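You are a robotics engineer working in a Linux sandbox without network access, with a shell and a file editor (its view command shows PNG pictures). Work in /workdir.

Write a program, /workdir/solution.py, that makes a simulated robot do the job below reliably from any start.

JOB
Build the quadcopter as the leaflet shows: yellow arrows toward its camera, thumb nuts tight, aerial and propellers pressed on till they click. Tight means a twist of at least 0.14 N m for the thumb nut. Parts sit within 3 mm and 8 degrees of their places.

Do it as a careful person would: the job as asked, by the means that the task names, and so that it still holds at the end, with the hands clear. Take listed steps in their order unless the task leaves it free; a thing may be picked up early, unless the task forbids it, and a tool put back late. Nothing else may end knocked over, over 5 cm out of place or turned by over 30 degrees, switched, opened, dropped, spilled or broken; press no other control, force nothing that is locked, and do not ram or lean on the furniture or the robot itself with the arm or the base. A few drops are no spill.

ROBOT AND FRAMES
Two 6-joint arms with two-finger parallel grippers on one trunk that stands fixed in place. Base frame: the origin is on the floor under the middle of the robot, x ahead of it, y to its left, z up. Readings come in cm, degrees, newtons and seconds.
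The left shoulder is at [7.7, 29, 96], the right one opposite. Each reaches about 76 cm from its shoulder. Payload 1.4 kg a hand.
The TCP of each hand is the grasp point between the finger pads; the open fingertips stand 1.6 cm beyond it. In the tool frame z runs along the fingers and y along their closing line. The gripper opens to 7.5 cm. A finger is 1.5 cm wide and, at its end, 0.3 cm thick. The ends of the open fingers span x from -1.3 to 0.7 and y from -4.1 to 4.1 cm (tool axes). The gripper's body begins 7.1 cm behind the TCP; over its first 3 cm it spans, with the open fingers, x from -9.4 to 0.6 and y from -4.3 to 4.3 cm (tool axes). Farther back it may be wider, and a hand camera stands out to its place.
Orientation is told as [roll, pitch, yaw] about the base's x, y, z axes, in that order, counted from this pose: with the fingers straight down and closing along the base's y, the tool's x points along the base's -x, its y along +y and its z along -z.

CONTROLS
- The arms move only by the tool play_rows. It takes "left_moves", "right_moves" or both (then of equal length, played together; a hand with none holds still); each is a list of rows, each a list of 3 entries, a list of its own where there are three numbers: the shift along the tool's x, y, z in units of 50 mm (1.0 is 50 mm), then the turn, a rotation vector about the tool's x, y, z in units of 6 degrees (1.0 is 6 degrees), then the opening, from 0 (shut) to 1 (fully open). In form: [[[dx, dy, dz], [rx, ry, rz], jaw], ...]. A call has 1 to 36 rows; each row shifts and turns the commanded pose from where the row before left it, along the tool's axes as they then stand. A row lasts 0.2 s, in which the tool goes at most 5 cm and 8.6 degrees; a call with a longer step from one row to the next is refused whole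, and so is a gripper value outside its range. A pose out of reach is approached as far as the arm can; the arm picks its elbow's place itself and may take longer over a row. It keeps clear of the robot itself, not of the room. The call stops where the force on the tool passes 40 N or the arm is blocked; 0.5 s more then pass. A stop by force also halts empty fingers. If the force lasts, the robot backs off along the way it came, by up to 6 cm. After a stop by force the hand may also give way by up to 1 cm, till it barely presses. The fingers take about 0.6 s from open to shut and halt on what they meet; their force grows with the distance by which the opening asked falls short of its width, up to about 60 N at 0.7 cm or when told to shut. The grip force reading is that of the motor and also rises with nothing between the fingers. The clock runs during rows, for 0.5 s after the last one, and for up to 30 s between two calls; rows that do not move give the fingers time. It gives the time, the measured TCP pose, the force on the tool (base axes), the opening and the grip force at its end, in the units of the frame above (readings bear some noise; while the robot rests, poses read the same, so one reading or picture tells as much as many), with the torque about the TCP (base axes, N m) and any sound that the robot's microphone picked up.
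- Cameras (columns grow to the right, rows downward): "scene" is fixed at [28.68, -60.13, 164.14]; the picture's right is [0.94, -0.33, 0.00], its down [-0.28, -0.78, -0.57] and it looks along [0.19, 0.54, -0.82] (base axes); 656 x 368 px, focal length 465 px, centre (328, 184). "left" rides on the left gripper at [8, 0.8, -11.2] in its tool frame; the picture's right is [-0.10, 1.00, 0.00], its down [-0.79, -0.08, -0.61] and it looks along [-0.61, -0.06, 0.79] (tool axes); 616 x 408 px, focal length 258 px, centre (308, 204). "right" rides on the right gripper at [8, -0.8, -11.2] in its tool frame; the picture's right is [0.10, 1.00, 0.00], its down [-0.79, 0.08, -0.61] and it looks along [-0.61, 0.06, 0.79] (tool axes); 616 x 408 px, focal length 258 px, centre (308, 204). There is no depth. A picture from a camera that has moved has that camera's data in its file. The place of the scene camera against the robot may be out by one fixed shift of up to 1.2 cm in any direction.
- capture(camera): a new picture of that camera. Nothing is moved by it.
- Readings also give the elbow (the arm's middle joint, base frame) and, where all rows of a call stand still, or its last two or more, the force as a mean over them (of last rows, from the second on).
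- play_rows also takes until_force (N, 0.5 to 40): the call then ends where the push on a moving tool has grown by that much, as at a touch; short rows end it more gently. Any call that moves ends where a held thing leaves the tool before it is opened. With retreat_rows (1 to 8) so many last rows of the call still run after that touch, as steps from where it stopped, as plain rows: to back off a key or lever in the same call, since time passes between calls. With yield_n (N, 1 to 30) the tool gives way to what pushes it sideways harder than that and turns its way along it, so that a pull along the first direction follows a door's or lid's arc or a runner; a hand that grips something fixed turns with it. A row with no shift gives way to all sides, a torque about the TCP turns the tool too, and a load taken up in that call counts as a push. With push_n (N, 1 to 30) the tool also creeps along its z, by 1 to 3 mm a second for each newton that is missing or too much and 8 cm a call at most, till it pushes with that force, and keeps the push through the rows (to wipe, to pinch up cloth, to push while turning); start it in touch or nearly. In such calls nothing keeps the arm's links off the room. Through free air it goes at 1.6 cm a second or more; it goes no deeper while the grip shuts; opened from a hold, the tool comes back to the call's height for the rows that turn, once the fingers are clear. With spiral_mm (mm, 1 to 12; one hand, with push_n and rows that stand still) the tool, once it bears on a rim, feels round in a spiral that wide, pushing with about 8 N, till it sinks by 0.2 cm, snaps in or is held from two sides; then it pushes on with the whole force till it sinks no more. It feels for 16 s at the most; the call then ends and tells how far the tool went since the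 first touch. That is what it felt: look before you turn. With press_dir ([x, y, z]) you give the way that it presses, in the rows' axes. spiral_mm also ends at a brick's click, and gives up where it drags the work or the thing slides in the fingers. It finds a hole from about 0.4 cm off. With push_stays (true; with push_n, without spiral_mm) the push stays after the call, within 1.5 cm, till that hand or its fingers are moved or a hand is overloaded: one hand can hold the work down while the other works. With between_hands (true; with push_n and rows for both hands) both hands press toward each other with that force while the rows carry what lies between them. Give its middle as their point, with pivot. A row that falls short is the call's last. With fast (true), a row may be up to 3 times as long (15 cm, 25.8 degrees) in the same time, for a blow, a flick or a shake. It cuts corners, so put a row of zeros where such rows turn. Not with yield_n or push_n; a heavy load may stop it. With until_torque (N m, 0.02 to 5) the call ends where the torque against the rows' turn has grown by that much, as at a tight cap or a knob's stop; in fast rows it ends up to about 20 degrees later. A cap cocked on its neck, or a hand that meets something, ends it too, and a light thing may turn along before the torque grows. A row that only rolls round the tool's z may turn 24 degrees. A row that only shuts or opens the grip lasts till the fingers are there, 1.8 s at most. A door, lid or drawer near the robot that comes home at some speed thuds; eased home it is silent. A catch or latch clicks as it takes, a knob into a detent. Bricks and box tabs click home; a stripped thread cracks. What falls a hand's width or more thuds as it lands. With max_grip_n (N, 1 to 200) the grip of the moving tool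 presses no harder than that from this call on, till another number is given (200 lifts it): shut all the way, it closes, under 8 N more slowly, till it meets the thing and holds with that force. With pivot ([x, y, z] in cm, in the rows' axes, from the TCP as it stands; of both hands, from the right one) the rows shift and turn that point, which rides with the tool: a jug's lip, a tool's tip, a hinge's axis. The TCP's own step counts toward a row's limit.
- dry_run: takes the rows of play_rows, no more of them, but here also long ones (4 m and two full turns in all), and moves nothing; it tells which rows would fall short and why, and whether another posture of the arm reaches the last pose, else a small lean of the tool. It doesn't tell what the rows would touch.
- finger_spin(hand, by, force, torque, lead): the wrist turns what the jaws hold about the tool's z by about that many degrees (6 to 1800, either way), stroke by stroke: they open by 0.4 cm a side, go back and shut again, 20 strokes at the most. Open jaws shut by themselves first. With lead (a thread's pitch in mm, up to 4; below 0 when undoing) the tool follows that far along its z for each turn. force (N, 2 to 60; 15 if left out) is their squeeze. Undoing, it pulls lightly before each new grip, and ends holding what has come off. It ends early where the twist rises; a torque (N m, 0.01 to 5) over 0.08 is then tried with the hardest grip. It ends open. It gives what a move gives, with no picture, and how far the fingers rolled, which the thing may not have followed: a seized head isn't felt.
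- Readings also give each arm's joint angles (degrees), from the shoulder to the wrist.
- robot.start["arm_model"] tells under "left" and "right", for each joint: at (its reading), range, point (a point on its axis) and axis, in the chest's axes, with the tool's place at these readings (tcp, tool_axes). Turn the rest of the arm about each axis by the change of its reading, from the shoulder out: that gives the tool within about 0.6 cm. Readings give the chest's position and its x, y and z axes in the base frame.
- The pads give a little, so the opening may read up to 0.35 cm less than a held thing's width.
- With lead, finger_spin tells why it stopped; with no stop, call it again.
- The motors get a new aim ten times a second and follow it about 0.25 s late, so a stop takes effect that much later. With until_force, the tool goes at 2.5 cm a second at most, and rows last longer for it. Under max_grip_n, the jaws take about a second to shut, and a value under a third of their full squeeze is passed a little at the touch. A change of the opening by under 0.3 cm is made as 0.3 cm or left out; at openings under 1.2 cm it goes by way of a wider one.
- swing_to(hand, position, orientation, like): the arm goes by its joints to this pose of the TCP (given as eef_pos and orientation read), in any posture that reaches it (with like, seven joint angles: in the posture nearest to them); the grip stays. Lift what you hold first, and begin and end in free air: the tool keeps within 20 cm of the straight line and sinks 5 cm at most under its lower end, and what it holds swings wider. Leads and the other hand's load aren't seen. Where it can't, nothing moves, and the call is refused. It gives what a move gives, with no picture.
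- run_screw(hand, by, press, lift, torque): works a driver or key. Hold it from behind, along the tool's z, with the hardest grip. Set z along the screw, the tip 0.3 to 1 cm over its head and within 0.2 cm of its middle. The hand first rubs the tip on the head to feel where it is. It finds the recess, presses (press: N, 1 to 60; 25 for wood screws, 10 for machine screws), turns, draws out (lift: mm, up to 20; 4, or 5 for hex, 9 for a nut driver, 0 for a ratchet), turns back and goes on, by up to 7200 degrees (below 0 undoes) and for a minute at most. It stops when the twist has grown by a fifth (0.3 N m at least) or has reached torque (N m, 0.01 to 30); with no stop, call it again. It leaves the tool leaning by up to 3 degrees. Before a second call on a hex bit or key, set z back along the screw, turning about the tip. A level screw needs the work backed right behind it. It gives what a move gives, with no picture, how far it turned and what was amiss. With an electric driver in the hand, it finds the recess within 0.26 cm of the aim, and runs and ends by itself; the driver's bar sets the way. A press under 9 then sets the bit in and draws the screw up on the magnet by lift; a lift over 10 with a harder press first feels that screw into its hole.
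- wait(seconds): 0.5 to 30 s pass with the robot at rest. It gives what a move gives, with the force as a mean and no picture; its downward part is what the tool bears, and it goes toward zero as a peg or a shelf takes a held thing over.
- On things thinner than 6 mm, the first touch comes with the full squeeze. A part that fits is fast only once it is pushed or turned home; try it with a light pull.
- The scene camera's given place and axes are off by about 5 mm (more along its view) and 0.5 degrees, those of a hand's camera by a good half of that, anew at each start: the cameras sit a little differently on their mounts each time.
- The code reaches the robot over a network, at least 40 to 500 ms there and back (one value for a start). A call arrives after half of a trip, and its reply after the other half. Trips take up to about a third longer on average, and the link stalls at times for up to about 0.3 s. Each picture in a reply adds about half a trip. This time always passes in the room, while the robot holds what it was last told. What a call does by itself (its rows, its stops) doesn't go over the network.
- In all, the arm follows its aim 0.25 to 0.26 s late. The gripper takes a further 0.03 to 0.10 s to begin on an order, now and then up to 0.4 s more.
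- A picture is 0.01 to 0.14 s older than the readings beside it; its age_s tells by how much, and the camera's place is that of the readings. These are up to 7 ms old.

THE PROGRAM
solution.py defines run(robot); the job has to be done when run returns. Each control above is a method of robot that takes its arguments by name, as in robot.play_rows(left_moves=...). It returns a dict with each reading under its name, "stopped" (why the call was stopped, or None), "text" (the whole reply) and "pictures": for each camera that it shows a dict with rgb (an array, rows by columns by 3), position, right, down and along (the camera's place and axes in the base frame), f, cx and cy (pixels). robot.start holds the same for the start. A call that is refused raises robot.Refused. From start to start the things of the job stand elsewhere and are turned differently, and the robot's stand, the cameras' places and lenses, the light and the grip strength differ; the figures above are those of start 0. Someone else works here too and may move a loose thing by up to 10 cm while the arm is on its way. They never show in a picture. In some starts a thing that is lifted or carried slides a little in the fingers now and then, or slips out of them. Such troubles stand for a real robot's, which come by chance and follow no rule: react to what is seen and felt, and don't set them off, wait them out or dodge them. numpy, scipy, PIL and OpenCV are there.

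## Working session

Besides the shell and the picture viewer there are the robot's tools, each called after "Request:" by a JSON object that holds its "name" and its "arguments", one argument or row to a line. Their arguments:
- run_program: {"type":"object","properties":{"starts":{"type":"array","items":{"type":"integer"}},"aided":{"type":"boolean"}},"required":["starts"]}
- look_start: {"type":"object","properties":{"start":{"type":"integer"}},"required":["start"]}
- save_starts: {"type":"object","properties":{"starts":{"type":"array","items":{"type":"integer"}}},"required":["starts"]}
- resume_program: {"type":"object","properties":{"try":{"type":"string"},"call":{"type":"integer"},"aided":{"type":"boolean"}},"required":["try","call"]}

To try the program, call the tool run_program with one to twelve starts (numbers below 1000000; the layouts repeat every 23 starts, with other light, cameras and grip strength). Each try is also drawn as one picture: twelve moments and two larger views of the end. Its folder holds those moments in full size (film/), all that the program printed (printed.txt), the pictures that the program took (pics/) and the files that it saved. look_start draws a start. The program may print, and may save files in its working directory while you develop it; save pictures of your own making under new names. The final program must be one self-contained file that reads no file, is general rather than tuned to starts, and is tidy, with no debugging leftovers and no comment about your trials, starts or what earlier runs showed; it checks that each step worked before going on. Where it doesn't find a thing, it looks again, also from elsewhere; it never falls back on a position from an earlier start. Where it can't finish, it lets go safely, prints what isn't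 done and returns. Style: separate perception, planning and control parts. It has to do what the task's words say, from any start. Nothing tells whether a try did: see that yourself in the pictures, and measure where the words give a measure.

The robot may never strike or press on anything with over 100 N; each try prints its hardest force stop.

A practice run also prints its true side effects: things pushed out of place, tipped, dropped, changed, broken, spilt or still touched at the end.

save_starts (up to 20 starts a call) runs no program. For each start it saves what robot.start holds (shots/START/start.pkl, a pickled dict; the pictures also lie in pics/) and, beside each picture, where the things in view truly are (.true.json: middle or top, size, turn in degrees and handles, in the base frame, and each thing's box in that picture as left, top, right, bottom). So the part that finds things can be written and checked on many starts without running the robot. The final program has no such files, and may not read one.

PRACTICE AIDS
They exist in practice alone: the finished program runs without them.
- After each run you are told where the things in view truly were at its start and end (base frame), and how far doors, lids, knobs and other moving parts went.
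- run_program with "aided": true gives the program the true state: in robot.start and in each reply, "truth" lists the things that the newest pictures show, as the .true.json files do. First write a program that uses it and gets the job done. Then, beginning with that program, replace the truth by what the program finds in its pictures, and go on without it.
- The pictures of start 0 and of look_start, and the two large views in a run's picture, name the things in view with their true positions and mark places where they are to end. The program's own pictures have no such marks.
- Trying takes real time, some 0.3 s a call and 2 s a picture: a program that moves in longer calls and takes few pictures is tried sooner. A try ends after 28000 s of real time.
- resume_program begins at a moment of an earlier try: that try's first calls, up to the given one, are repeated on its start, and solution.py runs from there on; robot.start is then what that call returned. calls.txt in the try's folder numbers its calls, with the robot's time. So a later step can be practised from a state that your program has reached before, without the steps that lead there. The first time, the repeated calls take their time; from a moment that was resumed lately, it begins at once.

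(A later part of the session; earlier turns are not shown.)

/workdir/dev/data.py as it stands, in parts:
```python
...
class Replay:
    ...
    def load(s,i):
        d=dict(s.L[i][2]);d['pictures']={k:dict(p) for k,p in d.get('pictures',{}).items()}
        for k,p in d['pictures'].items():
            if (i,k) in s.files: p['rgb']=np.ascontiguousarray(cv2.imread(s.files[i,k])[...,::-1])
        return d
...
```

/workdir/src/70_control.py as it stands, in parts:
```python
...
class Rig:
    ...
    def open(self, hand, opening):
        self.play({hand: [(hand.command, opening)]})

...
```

View /workdir/runs/015_start1/film.png

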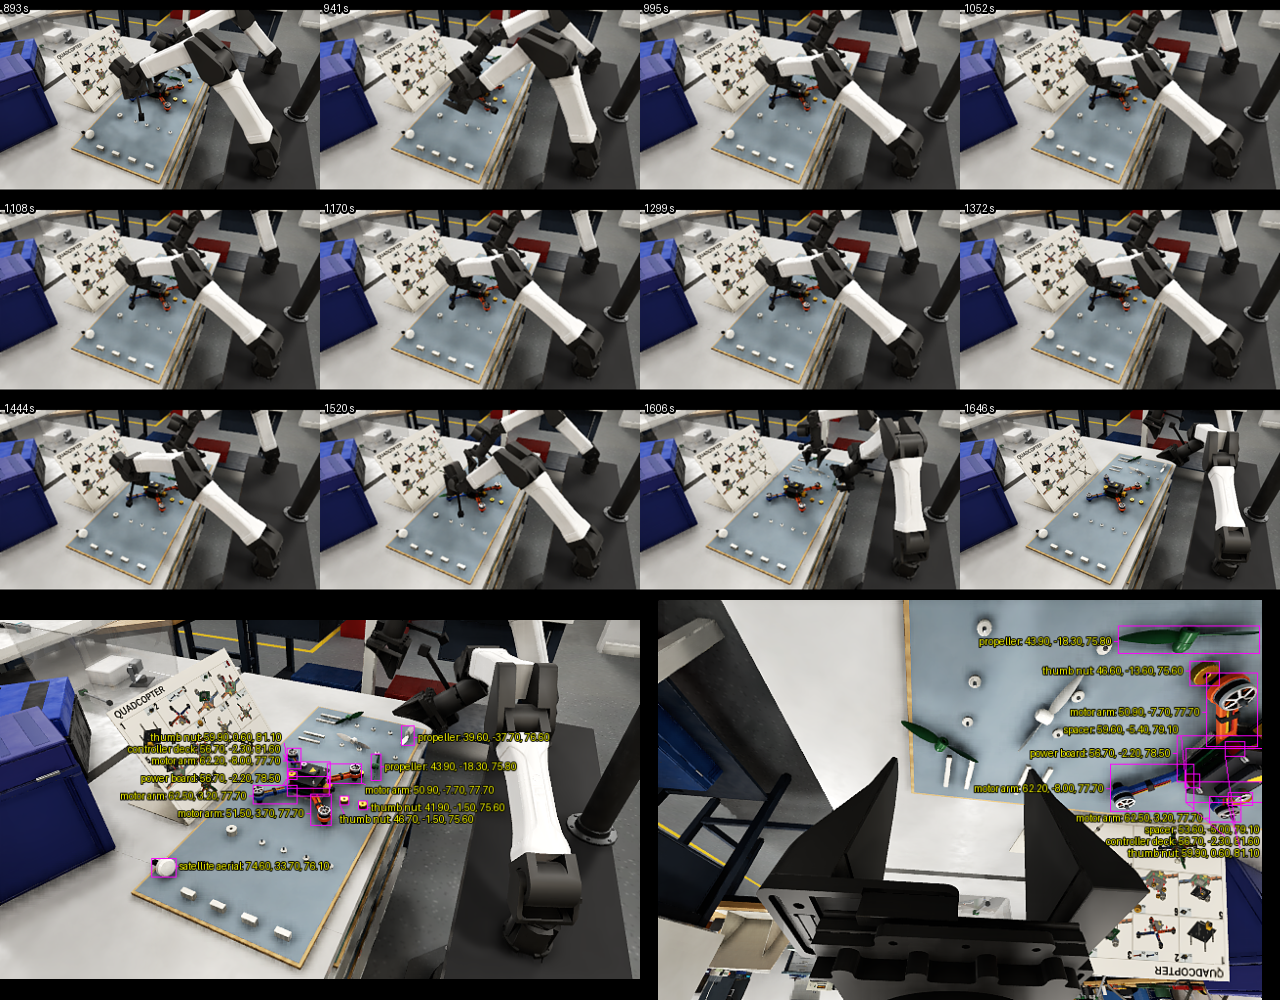

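```bash
cd /workdir; cat dev/data.py | head -80; cat dev/trace.py
```

```text
def mkstance(chain,d,pic=None):
    k=chain.side
    return Stance(chain,lens_pose(pic)@inverse(chain.mount) if pic is not None else read_pose(d,k),read_joints(d,k),d[k+'_width'])
def mkview(ch,side,pic,d,other=None):
    st={k:mkstance(ch[k],d if k==side or other is None else other,pic if k==side else None) for k in SIDES if k==side or other is not None or k+'_eef_pos' in d}
    v=View(pic,side,st);set_mat(v);return v
def set_mat(v):
    g=np.stack(np.meshgrid(np.arange(38,70,1.),np.arange(-35,38,1.),[75.]),-1).reshape(-1,3)
    uv,z=v.project(g);ok=v.covers(uv)&(z>1);uv=uv[ok].astype(int);uv=uv[v.clear_of_hand()[uv[:,1],uv[:,0]]>0]
    if len(uv)>50: v.mat_colour=np.median(v.rgb[uv[:,1],uv[:,0]],0).astype(np.float32)
def load_views(s,extra=True):
    st,out=pickle.load(open(f'/workdir/runs/005_start{s}/cal.pkl','rb'))
    ch={k:Chain(st,k) for k in SIDES};cal=pickle.load(open(f'/workdir/runs/005_start{s}/calib.pkl','rb'))
    for k in SIDES: ch[k].calibration=np.r_[cal[k],np.zeros(6)]
    V=[mkview(ch,o['side'],o['pic'],o['d']) for o in out]
    if s==0 and extra:
        last=None
        for d in pickle.load(open('/workdir/runs/004_start0/log.pkl','rb'))[2:]:
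            if 'clock' in d: last=d
            else:
                for k,p in d['pictures'].items(): V.append(mkview(ch,k,p,last))
        for o in pickle.load(open('/workdir/runs/006_start0/x.pkl','rb'))[1]: V.append(mkview(ch,o['side'],o['pic'],o['d']))
    return st,ch,V
def section(view,o,a,b,ra,rb,k=50,gamma=0.7):
    """warp picture on the plane o+s*a+t*b"""
    s=np.arange(ra[0],ra[1],1/k);t=np.arange(rb[1],rb[0],-1/k)
    P=np.asarray(o)+s[None,:,None]*a+t[:,None,None]*b;uv,_=view.project(P)
    im=cv2.remap(view.rgb[...,::-1].copy(),uv[...,0].astype(np.float32),uv[...,1].astype(np.float32),cv2.INTER_CUBIC)
    im=(255*(im/255.)**gamma).astype(np.uint8)
    for x in range(math.ceil(ra[0]),math.ceil(ra[1])):
        for y in range(math.ceil(rb[0]),math.ceil(rb[1])):
            cv2.drawMarker(im,(int((x-ra[0])*k),int((rb[1]-y)*k)),(255,0,255) if x and y else (0,255,0),cv2.MARKER_CROSS,5)
    return im
def best_views(V,p,d,n=1,w=1.0):
    sc=[]
    for i,v in enumerate(V):
        uv,z=v.project(np.asarray(p,float));r=v.eye-p
        ok=v.covers(uv,35) and z>0 and (uv[1]<125 or abs(uv[0]-308)>200 or (abs(uv[0]-308)>130 and uv[1]<170))
        sc.append(-1e9 if not ok else -np.log(z)-w*2*angle_between(r,d))
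    return [V[i] for i in np.argsort(sc)[::-1][:n]]
def overlay(view,bodies,show,size=460,gamma=0.75,pad=1.05,draw=True,box=None):
    """zoomed crop round show[0] with the outlines of show"""
    stage=Stage(view,bodies);show=[b for b in show] or stage.fingers
    uv,_=view.project(apply(show[0].seen_at(view),show[0].shape.corners))
    c=(uv.min(0)+uv.max(0))/2;h=min(np.ptp(uv,axis=0).max()/2*pad+3,300)
    if box is not None: c,h=np.array(box[:2],float),box[2]
    k=size/2/h;M=np.array([[k,0,size/2-k*c[0]],[0,k,size/2-k*c[1]]])
    im=cv2.warpAffine(view.rgb[...,::-1].copy(),M,(size,size),flags=cv2.INTER_CUBIC);im=(255*(im/255.)**gamma).astype(np.uint8)
    for b in show if draw else []:
        o=Outline(stage,b,2)
        if not len(o.rows): continue
        _,g,t=o.misses(0.8)
        for p,n,tt in zip(o.pixels@M[:,:2].T+M[:,2],o.across,t):
            d=np.array([-n[1],n[0]])*min(k*.5,3);cv2.line(im,tuple(((p-d)*16).astype(int)),tuple(((p+d)*16).astype(int)),(0,255,0) if tt>.4 else (255,0,255),1,cv2.LINE_AA,4)
    return im
class Replay:
    """returns the logged replies in order"""
    class Refused(Exception): pass
    def __init__(s,folder):
        s.folder=folder;s.L=pickle.load(open(f'{folder}/log.pkl','rb'));s.i=0;s.files={}
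        for k in SIDES:
            fs=sorted(glob.glob(f'{folder}/pics/*_{k}.png'),key=lambda f:int(os.path.basename(f).split('_')[0]))
            calls=[i for i,(n,kw,d) in enumerate(s.L) if k in d.get('pictures',{})]
            s.files.update({(i,k):f for i,f in zip(calls[::-1],fs[::-1])})
        s.start=s.load(0)
    def load(s,i):
        d=dict(s.L[i][2]);d['pictures']={k:dict(p) for k,p in d.get('pictures',{}).items()}
        for k,p in d['pictures'].items():
            if (i,k) in s.files: p['rgb']=np.ascontiguousarray(cv2.imread(s.files[i,k])[...,::-1])
        return d
    def __getattr__(s,name):
        if name.startswith('_'): raise AttributeError(name)
        def call(**kw):
            s.i+=1
            assert s.L[s.i][0]==name,(s.i,name,s.L[s.i][0])
            return s.load(s.i)
        return call
def survey_views(folder):
    r=Replay(folder);rig=Rig(r);V=[]
    for k in range(12):


# ---- development only
import time as _time, re, types
np.set_printoptions(linewidth=200, suppress=True, precision=2)
_B = [None]
def _t(): return "%6.1f #%d" % (getattr(_B[0].rig, "reply", {}).get("clock", 0), len(_B[0].rig.robot.log) - 1)
def _f(T): return '(%.1f,%.1f,%.1f) L%.0f b%.0f' % (*T[:3, 3], np.degrees(np.arctan2(-T[2, 0], -T[2, 2])), np.degrees(heading(np.cross(T[:3, 1], Z))))
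def _e(a, b): return np.array2string(twist_between(a, b) * [10, 10, 10, 57.3, 57.3, 57.3], precision=1)
LOG = []
def say(*a): LOG.append(re.sub(r'(?<=\S) +', ' ', _t() + ' ' + ' '.join(map(str, a))))
def _wrap(cls, name, after=None, before=None):
    inner = getattr(cls, name)
    def call(self, *a, **k):
        state = before(self, *a, **k) if before else None
        r = inner(self, *a, **k)
        if after: after(self, r, state, *a, **k)
        return r
    setattr(cls, name, call)
_wrap(Handler, "take", lambda s, r, st, h, m: say("  taken", r, "w %.2f/%.2f" % (h.stance.width, m.width), _e(inverse(m.grip), h.held.pose) if h.held else ""),
      lambda s, h, m: say("MOVE", m.taking.part.kind.name, m.side, _f(m.taking.pose @ m.grip), "->", _f(m.leaving.pose @ m.grip), m.leaving.slot.name if m.leaving.slot else "spot", "cost %.1f" % m.cost))
_wrap(Rig, "press", lambda s, r, st, h, P, f, *a, **k: say("      press", len(P), "%.0f" % np.max(f), "part", _e(P[-1], h.part_pose), "F", h.force, (r or "")[:60]))
_wrap(Scene, "refit", lambda s, r, st, p, v, sp: (sp != 0.3 or r < 0.25) and say("    refit", p.kind.name, "%.2f" % r, _e(st, p.pose)), lambda s, p, v, sp: p.pose)
_wrap(Scene, "find_in_hand", lambda s, r, st, p, v: r and say("  IN HAND", _e(st, p.pose), "%.2f" % agreement(p, v, s.bodies)), lambda s, p, v: p.pose)
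_wrap(Scene, "measure", lambda s, r, st, b, v, *re: say("    measure", np.array(r), *[_e(a, p.pose) for a, p in zip(st, b)], "fix", *[_e(np.eye(4), x.stance.fix) for x in v[:2]]), lambda s, b, v, *re: [p.pose for p in b])
_wrap(Rig, "glide", lambda s, r, st, h, t, *a, **k: say("      glide", st, "miss", _e(t, h.tool), "F", h.force, (r or "")[:60]), lambda s, h, t, *a, **k: _e(h.tool, t))
def _told(s, reply, moving):
    s.reply = reply
    for l in reply["text"].splitlines():
        if l.split(":")[0].replace("left", "").replace("right", "").strip() not in ("clock", "_eef_pos", "_orientation", "_ft_force", "_moment", "_width", "_gripper_force", "_joint angles", "_elbow", "_mean force", "chest position", "chest axes", "joints allow a turn about the tool's z of", "truth") and "stops so far" not in l: say("  !!", l[:200])
_wrap(Rig, "_take", None, _told)
_wrap(Handler, "travel", lambda s, r, st, h, g, *a: say("    travel" if r else "  !! travel", h.side, r, _e(g, h.tool), "other", _f(s.rig.other(h).tool)) if s.scene else None)
_wrap(Handler, "adapted", lambda s, r, st, h, l, g: r is not l and say("  ADAPTED", _e(inverse(g), h.held.pose), r and (r.slot.name if r.slot else "spot"), r and _f(r.pose @ inverse(h.held.pose))))
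_wrap(Handler, "set_aside", None, lambda s, h: say("  SET ASIDE"))
_wrap(Handler, "lose", None, lambda s, p: say("  LOST", p.kind.name, p.middle))
_wrap(Fitter, "engage", lambda s, r, st, h, l: say("  engaged", r))
_wrap(Fitter, "holds_fast", lambda s, r, st, h: say("  fast", r))
_wrap(Fitter, "lower", lambda s, r, st, h, l: say("  lowered", r, _e(l.pose, h.part_pose)))
_NUT = [None]
def _stroked(s, r, st, h, t, o, g):
    n = _NUT[0]; say("     stroke %.3f w %.2f g %.0f z %.2f" % (h.twist_about(n.middle), h.stance.width, s.reply[h.side + "_gripper_force"], n.pose[2, 3]), "F", h.force, _e(t[-1], h.tool))
_wrap(Rig, "stroke", _stroked)
_wrap(Fitter, "turn_down", None, lambda s, h, t, o, n, z: (_NUT.__setitem__(0, n), say("  TURN", h.side, len(t), _f(t[0]), _f(t[-1]), "height %.2f" % z)))
_wrap(Fitter, "tighten", lambda s, r, st, slot: say("TIGHT", slot.name, slot.fast, _e(slot.goal, slot.part.pose) if slot.part else ""))
_wrap(Fitter, "confirm", lambda s, r, st, slots, v: [say("  IN PLACE" if x.part else "NOT IN PLACE", x.name, _e(x.goal, p.pose), "%.2f" % a) for x, (p, a) in zip(slots, st)], lambda s, slots, v: [(x.part, agreement(x.part, v, s.scene.bodies)) for x in slots])
_wrap(Builder, "inspect", lambda s, r, st, step: say("INSPECTED", s.checked, r))
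_wrap(Builder, "adopt", lambda s, r, st, step: [say("ADOPTED", x.name) for x, p in zip(step, st) if x.part is not p], lambda s, step: [x.part for x in step])
_wrap(Hand, "resume", None, lambda s: say("  !! RESUME", s.side, _e(s.command, s.stance.read)))
_wrap(Handler, "search", None, lambda s, *a: say("  SEARCH", *a))
_wrap(Planner, "next_move", lambda s, r, st, steps: r is None and say("NO MOVE"))
_wrap(Fitter, "leave", lambda s, r, st, h, l: l.slot.part and say("FITTED", l.slot.name, l.slot.fast))
_loose = lambda s, *a: list(s.loose)
def _searched(s, r, st, v, *a): say("  SEARCHED", *a, "gone", [p.kind.name for p in st if p not in s.loose], "found", [(p.kind.name, p.middle, round(p.pose[2, 2], 2), round(agreement(p, views_of(p, v, s.bodies, 6), s.bodies), 2)) for p in s.loose if p not in st], "missing", [(k.name, s.missing(k)) for k in LOOSE_KINDS if s.missing(k)])
_wrap(Scene, "search", _searched, _loose); _wrap(Scene, "search_near", _searched, _loose)
def truth(b, name):
    out = []
    for n, kw, d in b.rig.robot.log[-3:]:
        out += [t for t in d.get("truth", []) if name in t["name"] and t["centre"][2] > 78.5 and t not in out]
    return out
def start_number(robot):
    key = np.r_[robot.start["left_eef_pos"], robot.start["right_eef_pos"], robot.start["pictures"]["scene"]["position"]]
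    return int(np.argmin(norm(np.array(START_KEYS) - key, axis=1)))
def traced(robot, body):
    robot = robot if isinstance(robot, Recorder) else Recorder(robot)
    b = _B[0] = Builder(robot)
    try:
        body(b)
    except Exception:
        LOG.append(traceback.format_exc()); print(LOG[-1][-200:])
    finally:
        robot.dump(); pickle.dump(POINTS, open("points.pkl", "wb")); pickle.dump(SNAPS, open("snaps.pkl", "wb")); open("trace.txt", "w").write("\n".join(LOG) + "\n")
SNAPS = {}
_SHAPES = {id(k.shape): k.name for k in LOOSE_KINDS + [BASE]} | {id(MAT_SHAPE): "mat"} | {id(s): k for k, (s, _) in enumerate(HOLDERS)}
def _mark(s, r, st, *hands):
    for k, v in enumerate(r): v.call = len(s.robot.log) - len(r) + k
_wrap(Rig, "look", _mark)
def _snap(s, r, st, *a):
    for v in s.views:
        if hasattr(v, "call"):
            SNAPS[v.call] = dict(side=v.side, mat=v.mat_colour, stances={k: (x.tool, x.lens, x.width) for k, x in v.stances.items()}, free=[s.bodies.index(b) for b in s.unknowns.beliefs if b in s.bodies],
                                 bodies=[(_SHAPES[id(b.shape)], b.pose, b.carrier) for b in s.bodies])
_wrap(Fit, "run", _snap)
POINTS = {}
def checkpoint(b):
    sc, log = b.scene, b.rig.robot.log
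    pack = lambda B: [(x.kind.name, x.pose, x.carrier) for x in B]
    POINTS[len(log) - 1] = dict(start=log[0][2], reply={k: v for k, v in b.rig.reply.items() if k != "pictures"}, mat=sc.mat.pose, holders=[x.pose for x in sc.holders],
        built=pack(sc.built), loose=pack(sc.loose), carried=pack(sc.carried), colours=sc.mat_colours,
        hands=[(h.chain.calibration.copy(), h.command, h.sag.copy(), h.opening, h.stance.fix, h.grip) for h in b.rig.hands],
        held=[h.held_width for h in b.rig.hands], fast=[(s.fast, s.tightenings) for step in b.steps for s in step], checked=b.checked,
        slots=[sc.built.index(s.part) if s.part else None for step in b.steps for s in step])
def restore(b, P):
    kinds = {k.name: k for k in LOOSE_KINDS + [BASE]}
    unpack = lambda B: [Body(kinds[n].shape, p, c, kinds[n]) for n, p, c in B]
    sc = b.scene = Scene.__new__(Scene)
    sc.mat, sc.holders = Body(MAT_SHAPE, P["mat"]), [Body(s, p) for (s, _), p in zip(HOLDERS, P["holders"])]
    sc.built, sc.loose, sc.carried, sc.mat_colours = unpack(P["built"]), unpack(P["loose"]), unpack(P["carried"]), P["colours"]
    sc.bare, sc.chains = grid(np.arange(-16, 17.0), np.arange(-41, 42.0), [0]).reshape(-1, 3), [h.chain for h in b.rig.hands]
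    b.rig.reply = P["reply"]
    for h, v in zip(b.rig.hands, P["hands"]):
        h.chain.calibration, h.command, h.sag, h.opening, h.stance.fix, h.grip = v
        h.take(P["reply"]); h.held = next((x for x in sc.carried if x.carrier == h.side), None)
    b.planner, b.steps = Planner(sc), leaflet_steps(sc.built[0])
    for s, k in zip([s for step in b.steps for s in step], P["slots"]): s.part = None if k is None else sc.built[k]
    for s, k in zip([s for step in b.steps for s in step], P.get("fast", [])): s.fast, s.tightenings = k
    for h, w in zip(b.rig.hands, P.get("held", [])): h.held_width = w
    b.checked = P.get("checked", sum(all(s.part for s in step) for step in b.steps))
def resumed(robot, body):
    import base64
    P = pickle.loads(base64.b64decode(POINT))
    robot = Recorder(robot); robot.start = P["start"]; robot.log[0] = ("start", {}, P["start"])
    traced(robot, lambda b: (restore(b, P), body(b)))
class _Late(Exception): pass
LIMIT = [4200]
def _late(s, *a, **k):
    if getattr(s, "reply", {}).get("clock", 0) > LIMIT[0]: raise _Late()
_wrap(Rig, "play", None, _late)
_wrap(Builder, "guarded", lambda s, r, st, a: checkpoint(s))
def whole(b):
    if b.steps or b.begin():
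        say("BEGUN", [(k.name, b.scene.missing(k)) for k in LOOSE_KINDS if b.scene.missing(k)]); checkpoint(b)
        b.build()
    say("END", b.undone()); print("undone:", b.undone())
```

```bash
cd /workdir; cat src/55_scene.py; cat src/45_fit.py
```

```text
class Scene:
    """What the pictures have shown: the mat and its holders, the drone so far, and the loose and carried parts."""
    DOUBTFUL, CONVINCING = 0.12, 0.22

    def __init__(self, views, chains):
        self.chains = list(chains.values())
        calibrate_on_features(views, chains)
        self.mat, self.holders, self.built, self.loose, self.carried = find_mat(views), [], [], [], []
        self.bare = grid(np.arange(-16, 17.0), np.arange(-41, 42.0), [0]).reshape(-1, 3)
        self.mat_colours = {}
        self.balance(views)
        Fit(views, self.bodies, Unknowns({self.mat: self.mat.belief(1.5, 2)}, [], [])).run(30, 24, 14, 8)
        self.calibrate(views, 8, 4)
        self.holders = [Body(shape, self.mat.pose @ at) for shape, at in HOLDERS]
        evidence = self.evidence(views)
        self.built = find(BASE, 1, evidence, views, self.bodies, lifts=[0])
        evidence.explain(*self.built)
        self.find_missing(evidence, views)
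        self.calibrate(views, 4, 3)
        for base in self.built:
            base.pose = shift(*base.pose[:3, 3]) @ turn(Z, heading(base.pose[:3, 0]))

    @property
    def bodies(self):
        return [self.mat, *self.holders, *self.built, *self.loose, *self.carried]

    def missing(self, kind):
        return kind.count - sum(body.kind is kind for body in self.bodies)

    def balance(self, views):
        """Sets the white balance of views; one that shows too little of the mat gets that of its camera's last."""
        for view in views:
            if take_mat_colour(view, apply(self.mat.pose, self.bare)):
                self.mat_colours[view.side] = view.mat_colour
            view.mat_colour = self.mat_colours.get(view.side, view.mat_colour)

    def calibrate(self, views, *reaches):
        """Fits the arms' calibration and all bodies at once, with the mat level at its height."""
        level = shift(*self.mat.pose[:2, 3], MAT_TOP) @ turn(Z, heading(self.mat.pose[:3, 0]))
        beliefs = {body: body.belief(0.5, 10) for body in self.bodies}
        beliefs[self.mat] = level, np.diag(np.array([3, 3, 0.005, 1e-4, 1e-4, 0.1]) ** -2)
        Fit(views, self.bodies, Unknowns(beliefs, [view.stance for view in views], self.chains)).run(*reaches)

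    def evidence(self, views):
        """What the views show on and round the mat, besides the bodies that are known."""
        corners = apply(self.mat.pose, self.mat.shape.corners)
        evidence = Evidence(views, (*corners.min(0)[:2] - [4, 8], MAT_TOP - 0.2), (*corners.max(0)[:2] + 8, MAT_TOP + 4.6))
        evidence.explain(*self.bodies[1:])
        return evidence

    def find_missing(self, evidence, views, *ways_of_lying):
        for kind in filter(self.missing, LOOSE_KINDS):
            for part in find(kind, self.missing(kind), evidence, views, self.bodies, *ways_of_lying):
                self.loose.append(part)
                evidence.explain(part)

    def review(self, views):
        """Fits the loose parts that these views show well, and forgets those that they don't bear out."""
        for part in list(self.loose):
            best = views_of(part, views, self.bodies, 4, 1 / 60)
            if len(best) > 1 and self.refit(part, best, 0.3) < self.DOUBTFUL:
                self.loose.remove(part)

    def search(self, views):
        """Looks for the missing parts as they may lie on and round the mat."""
        self.review(views)
        self.find_missing(self.evidence(views), views)

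    def search_near(self, views, place):
        """Looks for the missing parts round a place, where they may also lie aslant or on the drone."""
        self.review(views)
        top = max(apply(body.pose, body.shape.high)[2] for body in self.built) if norm(place - self.built[0].middle) < 25 else MAT_TOP + 1.6
        evidence = Evidence(views, (*place[:2] - 18, MAT_TOP - 0.2), (*place[:2] + 18, top + 4))
        evidence.explain(*self.bodies[1:])
        tilts = [np.eye(4), *(turn(axis, rad(22)) for axis in (X, -X, Y, -Y))]
        self.find_missing(evidence, views, np.arange(-0.5, min(top - MAT_TOP, 7.2), 0.45), tilts)

    def best_fit(self, part, poses, views, shift_spread, turn_spread):
        """Fits a part from each of these poses and keeps the fit that agrees best; tells how well that is."""
        fits = []
        for part.pose in poses:
            Fit(views, self.bodies, Unknowns({part: part.belief(shift_spread, turn_spread)}, [], [])).run(round(4 + 25 * np.max(shift_spread)), 7, 4)
            fits.append((agreement(part, views, self.bodies), part.pose))
        score, part.pose = max(fits, key=lambda fit: fit[0])
        return score

    def refit(self, part, views, spread):
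        """Fits a lying part that is about so far from where it is believed to be; tells how well it agrees."""
        before, spreads = part.pose, ((spread, spread, 0.1), (3, 3, 40 * spread / part.shape.radius))
        score = self.best_fit(part, [before], views, *spreads)
        if score < self.CONVINCING:
            around = [moved(before, 1.5 * spread * np.array([a, b, 0])) for a, b in CORNERS]
            score = self.best_fit(part, [part.pose, *around], views, *spreads)
        return score

    def measure(self, beliefs, views, *reaches):
        """Fits parts together with the stances of the arms, by the drone as it stands; tells how well each agrees."""
        stances = [stance for view in views for stance in view.stances.values()]
        Fit(views, self.bodies, Unknowns(beliefs, stances, []), self.built).run(*reaches)
        return [agreement(part, views, self.bodies) for part in beliefs]

    def find_in_hand(self, part, views):
        """Tries whether a carried part has slid or swung far between the pads; tells if the views clearly show that."""
        before, to_beat, pads = part.pose, max(agreement(part, views, self.bodies), self.DOUBTFUL) + 0.07, np.array([0, 0, 0.9])
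        slides = [shift(x, 0, z) for x, z in ((0, 0), (0.6, 0), (-0.6, 0), (0, 0.6))]
        swings = turn(Y, rad([10, -10, 20, -20, 35, -35, 55, -55, 80, -80]), pads)
        spins = [] if part.kind.is_round else turn(part.pose[:3, 2], rad([12, -12, 30, -30]), pads)
        if self.best_fit(part, np.array([*slides, *swings, *spins]) @ before, views, (0.3, 0.06, 0.3), (3, 8, 3)) < to_beat:
            part.pose = before
        return part.pose is not before


# ======================================================================= perception: fitting shapes

class Body:
    """A shape in the scene. Its pose is in the base frame, or in the tool's if a hand carries it."""

    def __init__(self, shape, at, carrier=None, kind=None):
        self.shape, self.pose, self.carrier, self.kind, self.failures = shape, at, carrier, kind, 0

    @property
    def middle(self):
        return apply(self.pose, self.shape.middle)

    def belief(self, shift_spread, turn_spread, mean=None):
        """That the body is about at this pose, or where it is: at its middle, or at the TCP if it is carried.

        The spreads are in cm and degrees, for all or for each of the axes in which the pose is given.
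        """
        mean = self.pose if mean is None else mean
        rates = adjoint(mean if self.carrier else moved(mean, -apply(mean, self.shape.middle)))
        information = np.diag(np.r_[np.ones(3) * shift_spread, np.ones(3) * rad(turn_spread)] ** -2.0)
        return mean, rates.T @ information @ rates

    def seen_at(self, view):
        return view.stances[self.carrier].tool @ self.pose if self.carrier else self.pose


def hand_bodies(stance):
    fingers = [Body(shape, shift(y=side * stance.width / 2), stance.side) for shape, side in zip(FINGERS, (1, -1))]
    return fingers + [Body(PALM, np.eye(4), stance.side)]


class Stage:
    """The bodies that one view may show, the hands among them, for casting its rays."""

    def __init__(self, view, bodies):
        self.view = view
        self.bodies = list(bodies) + [body for stance in view.stances.values() for body in hand_bodies(stance)]
        self.poses = np.array([body.seen_at(view) for body in self.bodies])
        towards = np.array([apply(at, body.shape.middle) for at, body in zip(self.poses, self.bodies)]) - view.eye
        self.distances, self.bearings = norm(towards, axis=1), unit(towards)
        self.radii = np.array([body.shape.radius for body in self.bodies])
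        share = self.radii / self.distances
        self.cones = np.where(share < 1, np.sqrt(np.maximum(1 - share ** 2, 0)), -1)

    def cast(self, pixels, farthest=np.inf, without=None):
        """For the rays through pixels: the range, the body's number, the material and the normal met."""
        rays, count = self.view.rays(pixels), len(pixels)
        ranges, met = np.full(count, np.inf), np.full(count, -1)
        materials, normals = np.zeros(count, int), np.tile(Z, (count, 1))
        within = (rays @ self.bearings.T >= self.cones) & (self.distances - self.radii < farthest)
        for k in np.flatnonzero(within.any(0)):
            if self.bodies[k] is without:
                continue
            rows, shape, at = np.flatnonzero(within[:, k]), self.bodies[k].shape, self.poses[k]
            found, faces = shape.cast(apply(inverse(at), self.view.eye), rays[rows] @ at[:3, :3])
            nearer = found < ranges[rows]
            rows, faces = rows[nearer], faces[nearer]
            ranges[rows], met[rows] = found[nearer], k
            materials[rows], normals[rows] = shape.materials[faces], shape.normals[faces] @ at[:3, :3].T
        return ranges, met, materials, normals


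class Outline:
    """Points on the edges of a body that a view shows, and where across them the picture has an edge."""
    STEP = 0.5

    def __init__(self, stage, body, reach):
        view, shape = stage.view, body.shape
        number = stage.bodies.index(body)
        at = stage.poses[number]
        self.view, self.body = view, body
        self.offsets = np.arange(-reach, reach + 0.01, self.STEP)
        facing = (shape.normals @ apply(inverse(at), view.eye) > shape.levels)[shape.edge_faces]
        rows = np.flatnonzero((facing[:, 0] != facing[:, 1]) | (facing[:, 0] & shape.edge_creases))
        pixels, depths = view.project(apply(at, shape.edge_points[rows]))
        rows = rows[view.covers(pixels, 3) & (depths > 3)]
        self.rows = rows[:0]
        if len(rows) < 4:
            return
        points = apply(at, shape.edge_points[rows])
        along = (view.pixel_rates(points) @ (shape.edge_tangents[rows] @ at[:3, :3].T)[..., None])[..., 0]
        covered = np.cumsum(np.minimum(norm(along, axis=1) * shape.edge_lengths[rows], 2.5))
        spacing = max(2.5, covered[-1] / 400)
        picked = np.flatnonzero(np.diff(np.floor(covered / spacing), prepend=0) > 0)
        rows, points, across = rows[picked], points[picked], unit(along[picked, ::-1] * [1, -1])
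        pixels, distances = view.project(points)[0], norm(points - view.eye, axis=1)
        flanks = stage.cast(np.vstack([pixels - 0.9 * across, pixels + 0.9 * across]))
        ranges, met, materials, normals = [np.stack(np.split(values, 2)) for values in flanks]
        own = (met == number) & (np.abs(ranges - distances) < 0.15 + 0.02 * distances)
        hidden = (met != number) & (ranges < distances - 0.3)
        plain = (materials[0] == materials[1]) & (np.sum(normals[0] * normals[1], 1) > 0.8)
        shown = own.any(0) & ~hidden.any(0) & ~plain
        self.rows, self.pixels, self.across = rows[shown], pixels[shown], across[shown]
        self.materials = materials[:, shown]
        if len(self.rows):
            self._measure()

    def _measure(self):
        """Finds the colour steps across the edges, and rates them by the materials on their two sides."""
        reach = self.offsets[-1] + 1.5
        line = np.arange(-reach, reach + 0.01, self.STEP)
        colours = self.view.colours(self.pixels[:, None] + line[:, None] * self.across[:, None])
        size = norm(colours[:, 5:-1] - colours[:, 1:-5], axis=2)
        before, here, after = size[:, :-2], size[:, 1:-1], size[:, 2:]
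        bend = np.minimum(before - 2 * here + after, -1e-6)
        self.places = self.offsets[1:-1] + self.STEP * np.clip((before - after) / (2 * bend), -1, 1)
        first, second = [shares(colours, materials[:, None]) for materials in self.materials]
        self.clear = self.materials[0] != self.materials[1]
        contrast = np.clip((first - second)[:, 1:-7] - (first - second)[:, 7:-1], 0.04, 1)
        alike = np.where(self.materials[0, :, None] == MIXED, 0.4, 0.6 * first[:, 1:-7] * first[:, 7:-1])
        self.ratings = ((here >= before) & (here > after)) * here ** 2 / (here ** 2 + 0.2 ** 2)
        self.ratings *= np.where(self.clear[:, None], contrast, alike)

    def misses(self, tolerance):
        """The body's edge points, how far the picture's edges lie from them, and the trust in each."""
        points = apply(self.body.seen_at(self.view), self.body.shape.edge_points[self.rows])
        drift = np.sum((self.view.project(points)[0] - self.pixels) * self.across, 1)
        gaps = self.places - drift[:, None]
        shares = self.ratings * np.exp(-0.5 * (gaps / tolerance) ** 2)
        total = shares.sum(1)
        return points, np.sum(shares * gaps, 1) / (total + 1e-9), total / (total + 0.15)

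    def equations(self, tolerance):
        """Normal equations for a small motion of the body against the lens, in the base frame."""
        points, gaps, trust = self.misses(tolerance)
        pull = np.sum(self.view.pixel_rates(points) * self.across[..., None], 1)
        rates = np.hstack([pull, np.cross(points, pull)])
        weighted = rates.T * trust * np.where(self.clear, 1, 0.3) / max(tolerance, 0.8) ** 2
        return weighted @ rates, weighted @ gaps


class Fit:
    """Moves the unknowns till the edges of the free bodies and the marks lie on those of the pictures."""

    def __init__(self, views, bodies, unknowns, marks=()):
        self.views, self.bodies, self.unknowns = views, bodies, unknowns
        self.marks = list(dict.fromkeys([*unknowns.beliefs, *marks]))
        self.outlines = []

    def run(self, *reaches):
        """Each reach is how many pixels from the expected edges one round searches."""
        for reach in reaches:
            stages = [Stage(view, self.bodies) for view in self.views]
            outlines = [Outline(stage, body, reach) for stage in stages for body in self.marks]
            self.outlines = [outline for outline in outlines if len(outline.rows) >= 4]
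            for tolerance in np.geomspace(reach / 2, max(reach / 8, 0.7), 5):
                self._step(tolerance)
        return self

    def _rates(self, outline):
        """The motion of an outline's body against the lens, for each unknown."""
        view, body = outline.view, outline.body
        links = [(view.stance, -adjoint(view.stance.tool)), (body, adjoint(body.seen_at(view)))]
        if body.carrier:
            links.append((view.stances[body.carrier], adjoint(view.stances[body.carrier].tool)))
        if self.unknowns.chains:
            links.append((view.stance.chain, -view.stance.lens_rates()))
            if body.carrier:
                links.append((view.stances[body.carrier].chain, view.stances[body.carrier].tool_rates()))
        return self.unknowns.rates(links)

    def _step(self, tolerance):
        normal, right = np.zeros((self.unknowns.size,) * 2), np.zeros(self.unknowns.size)
        for outline in self.outlines:
            (square, pull), rates = outline.equations(tolerance), self._rates(outline)
            used = np.flatnonzero(rates.any(0))
            normal[np.ix_(used, used)] += rates[:, used].T @ square @ rates[:, used]
            right += rates.T @ pull
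        self.unknowns.solve(normal, right)
```

```bash
cd /workdir; cat > /tmp/a.py <<'E'
import pickle,numpy as np
L=pickle.load(open('runs/015_start1/log.pkl','rb'))
clock=0
for i,(n,kw,d) in enumerate(L):
    clock=d.get('clock',clock)
    T=d.get('truth',[])
    r=[(t['name'][:6],t['centre'],t['yaw']) for t in T if t['name'] in('power board','controller deck') or 'aerial' in t['name']]
    if n=='capture' and r: print(i,clock,r)
print([t for t in L[38][2]['truth']][:2])
print(set(t['name'] for n,k,d in L for t in d.get('truth',[])))
E
python3 /tmp/a.py | cut -c1-220; tail -5 runs/015_start1/printed.txt
```

```text
2 903.0 [('power ', [55.5, -3.0, 78.6], -90.0), ('contro', [55.5, -3.0, 81.7], -90.0), ('satell', [71.7, 33.2, 76.2], 9.0)]
4 905.4 [('power ', [55.5, -3.0, 78.6], -90.0), ('contro', [55.5, -3.0, 81.7], -90.0), ('satell', [71.7, 33.2, 76.2], 9.0)]
9 912.7 [('power ', [55.5, -3.0, 78.6], -90.0), ('contro', [55.5, -3.0, 81.7], -90.0), ('satell', [71.7, 33.2, 76.2], 9.0)]
12 921.2 [('power ', [55.5, -3.0, 78.6], -90.0), ('contro', [55.5, -3.0, 81.7], -90.0), ('satell', [71.7, 33.2, 76.2], 9.0)]
13 921.2 [('power ', [55.5, -3.0, 78.6], -90.0), ('contro', [55.5, -3.0, 81.7], -90.0), ('satell', [71.7, 33.2, 76.2], 9.0)]
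15 924.7 [('power ', [55.5, -3.0, 78.6], -90.0), ('contro', [55.5, -3.0, 81.7], -90.0), ('satell', [71.7, 33.2, 76.2], 9.0)]
16 924.7 [('power ', [55.5, -3.0, 78.6], -90.0), ('contro', [55.5, -3.0, 81.7], -90.0), ('satell', [71.7, 33.2, 76.2], 9.0)]
26 941.1 [('power ', [55.5, -3.0, 78.6], -91.0), ('contro', [55.5, -3.0, 81.7], -90.0), ('satell', [71.7, 33.2, 76.2], 9.0)]
27 941.1 [('power ', [55.5, -3.0, 78.6], -91.0), ('contro', [55.5, -3.0, 81.7], -90.0), ('satell', [71.7, 33.2, 76.2], 9.0)]
30 948.5 [('power ', [55.5, -3.0, 78.6], -91.0), ('contro', [55.5, -3.0, 81.7], -90.0), ('satell', [71.7, 33.2, 76.2], 9.0)]
31 948.5 [('power ', [55.5, -3.0, 78.6], -91.0), ('contro', [55.5, -3.0, 81.7], -90.0), ('satell', [71.7, 33.2, 76.2], 9.0)]
38 961.0 [('power ', [55.5, -3.0, 78.6], -91.0), ('contro', [55.5, -3.0, 81.7], -90.0), ('satell', [71.7, 33.2, 76.2], 10.0)]
40 966.4 [('power ', [55.5, -2.9, 78.6], -91.0), ('contro', [55.5, -3.0, 81.7], -90.0), ('satell', [71.7, 33.2, 76.2], 10.0)]
42 972.0 [('power ', [55.5, -2.9, 78.6], -91.0), ('contro', [55.5, -2.9, 81.7], -90.0), ('satell', [71.7, 33.2, 76.2], 10.0)]
44 978.1 [('power ', [55.5, -2.9, 78.6], -91.0), ('contro', [55.6, -2.9, 81.7], -90.0), ('satell', [71.7, 33.2, 76.2], 10.0)]
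46 983.9 [('power ', [55.6, -2.9, 78.6], -90.0), ('contro', [55.5, -2.9, 81.7], -90.0), ('satell', [71.7, 33.2, 76.2], 10.0)]
48 989.4 [('power ', [55.6, -2.9, 78.6], -90.0), ('contro', [55.5, -2.9, 81.7], -90.0), ('satell', [71.7, 33.2, 76.2], 10.0)]
50 995.3 [('power ', [55.6, -2.9, 78.6], -90.0), ('contro', [55.5, -3.0, 81.7], -90.0), ('satell', [71.7, 33.2, 76.2], 10.0)]
52 1001.2 [('power ', [55.6, -2.9, 78.6], -90.0), ('contro', [55.6, -2.9, 81.7], -90.0), ('satell', [71.7, 33.2, 76.2], 10.0)]
54 1006.7 [('power ', [55.6, -2.9, 78.6], -90.0), ('contro', [55.6, -2.9, 81.7], -90.0), ('satell', [71.7, 33.2, 76.2], 10.0)]
130 1384.7 [('power ', [55.6, -3.0, 78.5], -91.0), ('contro', [55.5, -3.0, 81.6], -91.0), ('satell', [71.8, 33.3, 76.2], 10.0)]
131 1384.7 [('power ', [55.6, -3.0, 78.5], -91.0), ('contro', [55.5, -3.0, 81.6], -91.0), ('satell', [71.8, 33.3, 76.2], 10.0)]
136 1396.4 [('power ', [55.5, -3.0, 78.5], -91.0), ('contro', [55.5, -3.0, 81.6], -91.0), ('satell', [71.8, 33.3, 76.2], 10.0)]
138 1402.0 [('power ', [56.7, -2.3, 78.6], -94.0), ('contro', [56.6, -2.4, 81.7], -93.0), ('satell', [74.4, 33.7, 76.1], 38.0)]
140 1407.3 [('power ', [56.7, -2.2, 78.5], -93.0), ('contro', [56.6, -2.3, 81.6], -93.0), ('satell', [74.5, 33.7, 76.1], 38.0)]
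142 1412.8 [('power ', [56.7, -2.2, 78.5], -93.0), ('contro', [56.6, -2.3, 81.6], -93.0), ('satell', [74.5, 33.7, 76.1], 38.0)]
144 1418.4 [('power ', [56.7, -2.2, 78.6], -93.0), ('contro', [56.6, -2.3, 81.7], -93.0), ('satell', [74.5, 33.7, 76.1], 38.0)]
146 1423.5 [('power ', [56.7, -2.2, 78.5], -93.0), ('contro', [56.6, -2.3, 81.6], -93.0), ('satell', [74.5, 33.7, 76.1], 38.0)]
148 1429.2 [('power ', [56.7, -2.2, 78.5], -93.0), ('contro', [56.6, -2.3, 81.6], -93.0), ('satell', [74.5, 33.7, 76.1], 38.0)]
150 1434.3 [('power ', [56.7, -2.2, 78.5], -93.0), ('contro', [56.6, -2.3, 81.6], -93.0), ('satell', [74.5, 33.7, 76.1], 38.0)]
152 1440.0 [('power ', [56.7, -2.2, 78.5], -93.0), ('contro', [56.6, -2.3, 81.6], -93.0), ('satell', [74.5, 33.7, 76.1], 38.0)]
156 1447.8 [('power ', [56.7, -2.2, 78.5], -93.0), ('contro', [56.6, -2.3, 81.6], -93.0), ('satell', [74.5, 33.7, 76.1], 38.0)]
158 1451.5 [('power ', [56.7, -2.2, 78.5], -93.0), ('contro', [56.6, -2.3, 81.6], -93.0), ('satell', [74.5, 33.7, 76.1], 38.0)]
160 1453.7 [('power ', [56.7, -2.2, 78.5], -93.0), ('contro', [56.6, -2.3, 81.6], -93.0), ('satell', [74.5, 33.7, 76.1], 38.0)]
166 1462.5 [('power ', [56.7, -2.2, 78.5], -93.0), ('contro', [56.6, -2.3, 81.6], -93.0), ('satell', [74.6, 33.7, 76.1], 38.0)]
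168 1468.1 [('power ', [56.7, -2.2, 78.5], -93.0), ('contro', [56.6, -2.3, 81.6], -93.0), ('satell', [74.6, 33.7, 76.1], 38.0)]
174 1476.4 [('power ', [56.7, -2.2, 78.5], -93.0), ('contro', [56.6, -2.3, 81.6], -93.0), ('satell', [74.6, 33.7, 76.1], 38.0)]
176 1484.8 [('power ', [56.7, -2.2, 78.5], -93.0), ('contro', [56.6, -2.3, 81.6], -93.0), ('satell', [74.6, 33.7, 76.1], 38.0)]
178 1487.2 [('power ', [56.7, -2.2, 78.5], -93.0), ('contro', [56.6, -2.3, 81.6], -93.0), ('satell', [74.6, 33.7, 76.1], 38.0)]
186 1498.7 [('power ', [56.7, -2.2, 78.5], -93.0), ('contro', [56.6, -2.3, 81.6], -93.0), ('satell', [74.6, 33.7, 76.1], 38.0)]
189 1508.5 [('power ', [56.7, -2.2, 78.5], -93.0), ('contro', [56.6, -2.3, 81.6], -93.0), ('satell', [74.6, 33.7, 76.1], 38.0)]
190 1508.5 [('power ', [56.7, -2.2, 78.5], -93.0), ('contro', [56.6, -2.3, 81.6], -93.0), ('satell', [74.6, 33.7, 76.1], 38.0)]
192 1511.9 [('power ', [56.7, -2.2, 78.5], -93.0), ('contro', [56.6, -2.3, 81.6], -93.0), ('satell', [74.6, 33.7, 76.1], 38.0)]
193 1511.9 [('power ', [56.7, -2.2, 78.5], -93.0), ('contro', [56.6, -2.3, 81.6], -93.0), ('satell', [74.6, 33.7, 76.1], 38.0)]
206 1541.9 [('power ', [56.7, -2.2, 78.5], -93.0), ('contro', [56.6, -2.3, 81.6], -93.0), ('satell', [74.6, 33.7, 76.1], 38.0)]
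207 1541.9 [('power ', [56.7, -2.2, 78.5], -93.0), ('contro', [56.6, -2.3, 81.6], -93.0), ('satell', [74.6, 33.7, 76.1], 38.0)]
210 1547.2 [('power ', [56.7, -2.2, 78.5], -93.0), ('contro', [56.6, -2.3, 81.6], -93.0), ('satell', [74.6, 33.7, 76.1], 38.0)]
211 1547.2 [('power ', [56.7, -2.2, 78.5], -93.0), ('contro', [56.6, -2.3, 81.6], -93.0), ('satell', [74.6, 33.7, 76.1], 38.0)]
213 1550.6 [('power ', [56.7, -2.2, 78.5], -93.0), ('contro', [56.6, -2.3, 81.6], -93.0), ('satell', [74.6, 33.7, 76.1], 38.0)]
214 1550.6 [('power ', [56.7, -2.2, 78.5], -93.0), ('contro', [56.6, -2.3, 81.6], -93.0), ('satell', [74.6, 33.7, 76.1], 38.0)]
226 1581.2 [('power ', [56.7, -2.2, 78.5], -93.0), ('contro', [56.7, -2.3, 81.6], -93.0), ('satell', [74.6, 33.7, 76.1], 38.0)]
235 1598.4 [('power ', [56.7, -2.2, 78.5], -93.0), ('contro', [56.7, -2.3, 81.6], -93.0), ('satell', [74.6, 33.7, 76.1], 38.0)]
236 1598.4 [('power ', [56.7, -2.2, 78.5], -93.0), ('contro', [56.7, -2.3, 81.6], -93.0), ('satell', [74.6, 33.7, 76.1], 38.0)]
239 1607.5 [('power ', [56.7, -2.2, 78.5], -93.0), ('contro', [56.7, -2.3, 81.6], -93.0), ('satell', [74.6, 33.7, 76.1], 38.0)]
240 1607.5 [('power ', [56.7, -2.2, 78.5], -93.0), ('contro', [56.7, -2.3, 81.6], -93.0), ('satell', [74.6, 33.7, 76.1], 38.0)]
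243 1619.7 [('power ', [56.7, -2.2, 78.5], -93.0), ('contro', [56.7, -2.3, 81.6], -93.0), ('satell', [74.6, 33.7, 76.1], 38.0)]
244 1619.7 [('power ', [56.7, -2.2, 78.5], -93.0), ('contro', [56.7, -2.3, 81.6], -93.0), ('satell', [74.6, 33.7, 76.1], 38.0)]
247 1629.3 [('power ', [56.7, -2.2, 78.5], -93.0), ('contro', [56.7, -2.3, 81.6], -93.0), ('satell', [74.6, 33.7, 76.1], 38.0)]
249 1631.8 [('power ', [56.7, -2.2, 78.5], -93.0), ('contro', [56.7, -2.3, 81.6], -93.0), ('satell', [74.6, 33.7, 76.1], 38.0)]
257 1643.1 [('power ', [56.7, -2.2, 78.5], -93.0), ('contro', [56.7, -2.3, 81.6], -93.0), ('satell', [74.6, 33.7, 76.1], 38.0)]
[{'name': 'motor arm', 'centre': [49.8, -8.6, 77.7], 'size': [13.3, 3.2, 5.4], 'yaw': -135.0, 'tilt': 0, 'foot_top_z': [75.0, 80.4]}, {'name': 'motor arm', 'centre': [49.8, 2.6, 77.7], 'size': [13.3, 3.2, 5.4], 'yaw': 13
{'satellite aerial', 'motor arm', 'quad frame plate', 'thumb nut', 'power board', 'spacer', 'controller deck', 'propeller', 'quad project board'}
```

```bash
cd /workdir; cat > /tmp/a.py <<'E'
import pickle,numpy as np
L=pickle.load(open('runs/015_start1/log.pkl','rb'))
for i in (97,98,99,100,126,127,135,137,139,145):
    n,kw,d=L[i]
    print(i,d['stopped'],d.get('heard'),d['left_eef_pos'],d['left_orientation'],d['left_ft_force'],d['left_moment'],d['left_joint angles'])
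print(L[137][2]['text'][:900])
for i in (130,136,138,140,146,148,150,152):
  print(i,[(t['name'],t['centre'],t['yaw'],t['tilt'],t['foot_top_z'],t['size']) for t in L[i][2]['truth'] if t['name'] in('quad project board','quad frame plate') or (t['name']=='thumb nut' and t['centre'][2]>79)])
E
python3 /tmp/a.py | cut -c1-420
```

```text
97 None None [58.52, 0.29, 82.67] [8.4, -59.9, -97.2] [-4.6, 0.1, 0.4] [-0.08, 0.04, 0.02] [18.7, 65.5, 0.0, 51.9, 30.3, 35.9, -56.9]
98 None None [58.51, 0.41, 82.64] [8.5, -59.7, -97.2] [-3.7, 0.7, 0.0] [-0.05, 0.06, 0.01] [18.6, 65.3, 0.0, 52.3, 30.2, 36.1, -57.0]
99 None None [58.53, 0.28, 82.65] [8.5, -59.8, -96.6] [-4.8, -0.7, -0.4] [-0.02, 0.1, 0.17] [18.8, 64.9, 0.0, 53.4, 28.6, 36.5, -55.9]
100 None None [58.52, 0.57, 82.6] [7.5, -59.7, -95.9] [-5.7, 0.4, -0.1] [-0.08, 0.03, 0.11] [18.5, 65.3, 0.0, 52.3, 30.3, 36.2, -56.5]
126 None None [58.52, 0.99, 82.67] [10.1, -59.0, -98.1] [-2.8, 0.2, -0.5] [-0.07, 0.04, 0.05] [18.3, 63.8, 0.0, 55.0, 28.8, 36.9, -57.6]
127 stopped in row 13 (left hand): the held thing left the tool; the commanded pose is now the measured one None [56.91, 1.38, 83.11] [3.1, -61.1, -61.0] [2.8, 0.4, 1.7] [-0.01, 0.11, -0.06] [22.4, 46.8, 0.0, 93.2, -16.0, 59.8, -20.5]
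135 None None [58.24, 0.31, 82.48] [8.0, -61.1, -97.9] [-7.1, 1.6, 1.0] [-0.04, -0.06, 0.03] [18.4, 65.7, 0.0, 52.4, 30.1, 34.2, -57.6]
137 None None [59.91, -0.05, 82.47] [-8.5, -59.2, -71.0] [-5.5, -10.5, -0.1] [-1.87, -0.49, 6.51] [19.0, 66.7, 0.0, 50.8, 23.8, 40.4, -38.5]
139 None None [59.56, 1.13, 82.69] [11.5, -59.9, -99.1] [-6.1, 2.4, 0.9] [-0.07, 0.01, 0.03] [17.7, 66.0, 0.0, 51.3, 29.3, 36.1, -57.4]
145 stopped in row 14 (left hand): the held thing left the tool; the commanded pose is now the measured one None [58.69, 2.36, 82.72] [4.9, -60.5, -72.3] [1.9, 2.6, 2.8] [0.17, -0.06, 0.11] [19.0, 52.3, 0.0, 81.7, -4.1, 50.0, -31.0]
clock: 1402.0
left_eef_pos: [59.91, -0.05, 82.47]
left_orientation: [-8.5, -59.2, -71.0]
left_ft_force: [-5.5, -10.5, -0.1]
left_mean force: [-9.26, -10.69, 0.21]
left_moment: [-1.87, -0.49, 6.51]
left_width: 1.91
left_gripper_force: 22.2
left_joint angles: [19.0, 66.7, 0.0, 50.8, 23.8, 40.4, -38.5]
left_elbow: [30.8, 21.49, 106.4]
right_eef_pos: [49.38, -14.26, 88.69]
right_orientation: [17.8, -19.1, -23.3]
right_ft_force: [0.2, 0.2, 1.1]
right_mean force: [0.71, -0.23, 0.14]
right_moment: [0.01, 0.0, 0.02]
right_width: 7.51
right_gripper_force: 0.2
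right_joint angles: [15.8, 28.8, 0.0, 92.0, 33.5, 87.7, 36.6]
right_elbow: [20.19, -25.99, 119.11]
left joints allow a turn about the tool's z of: [60.0, -40.0]
chest position: [-0.02, -0.02, 96.01]
chest axes: [[1.0, 0.0, 0.0001], [0.0, 1.0, 0.0002], [-0.0001, -0.0002, 1.0]]
130 [('thumb nut', [58.6, 0.0, 81.1], -18.0, 0, [80.5, 81.7], [2.1, 2.1, 1.2])]
136 [('thumb nut', [58.6, 0.0, 81.1], -17.0, 0, [80.5, 81.7], [2.1, 2.1, 1.2])]
138 [('thumb nut', [59.9, 0.5, 81.1], -22.0, 1, [80.5, 81.7], [2.1, 2.1, 1.2])]
140 [('thumb nut', [59.8, 0.6, 81.1], -25.0, 0, [80.5, 81.7], [2.1, 2.1, 1.2])]
146 [('thumb nut', [59.8, 0.6, 81.1], -27.0, 0, [80.5, 81.7], [2.1, 2.1, 1.2])]
148 [('thumb nut', [59.8, 0.6, 81.1], -40.0, 0, [80.5, 81.7], [2.1, 2.1, 1.2])]
150 [('thumb nut', [59.8, 0.6, 81.1], -40.0, 0, [80.5, 81.7], [2.1, 2.1, 1.2])]
152 [('thumb nut', [59.8, 0.6, 81.1], -40.0, 0, [80.5, 81.7], [2.1, 2.1, 1.2])]
```

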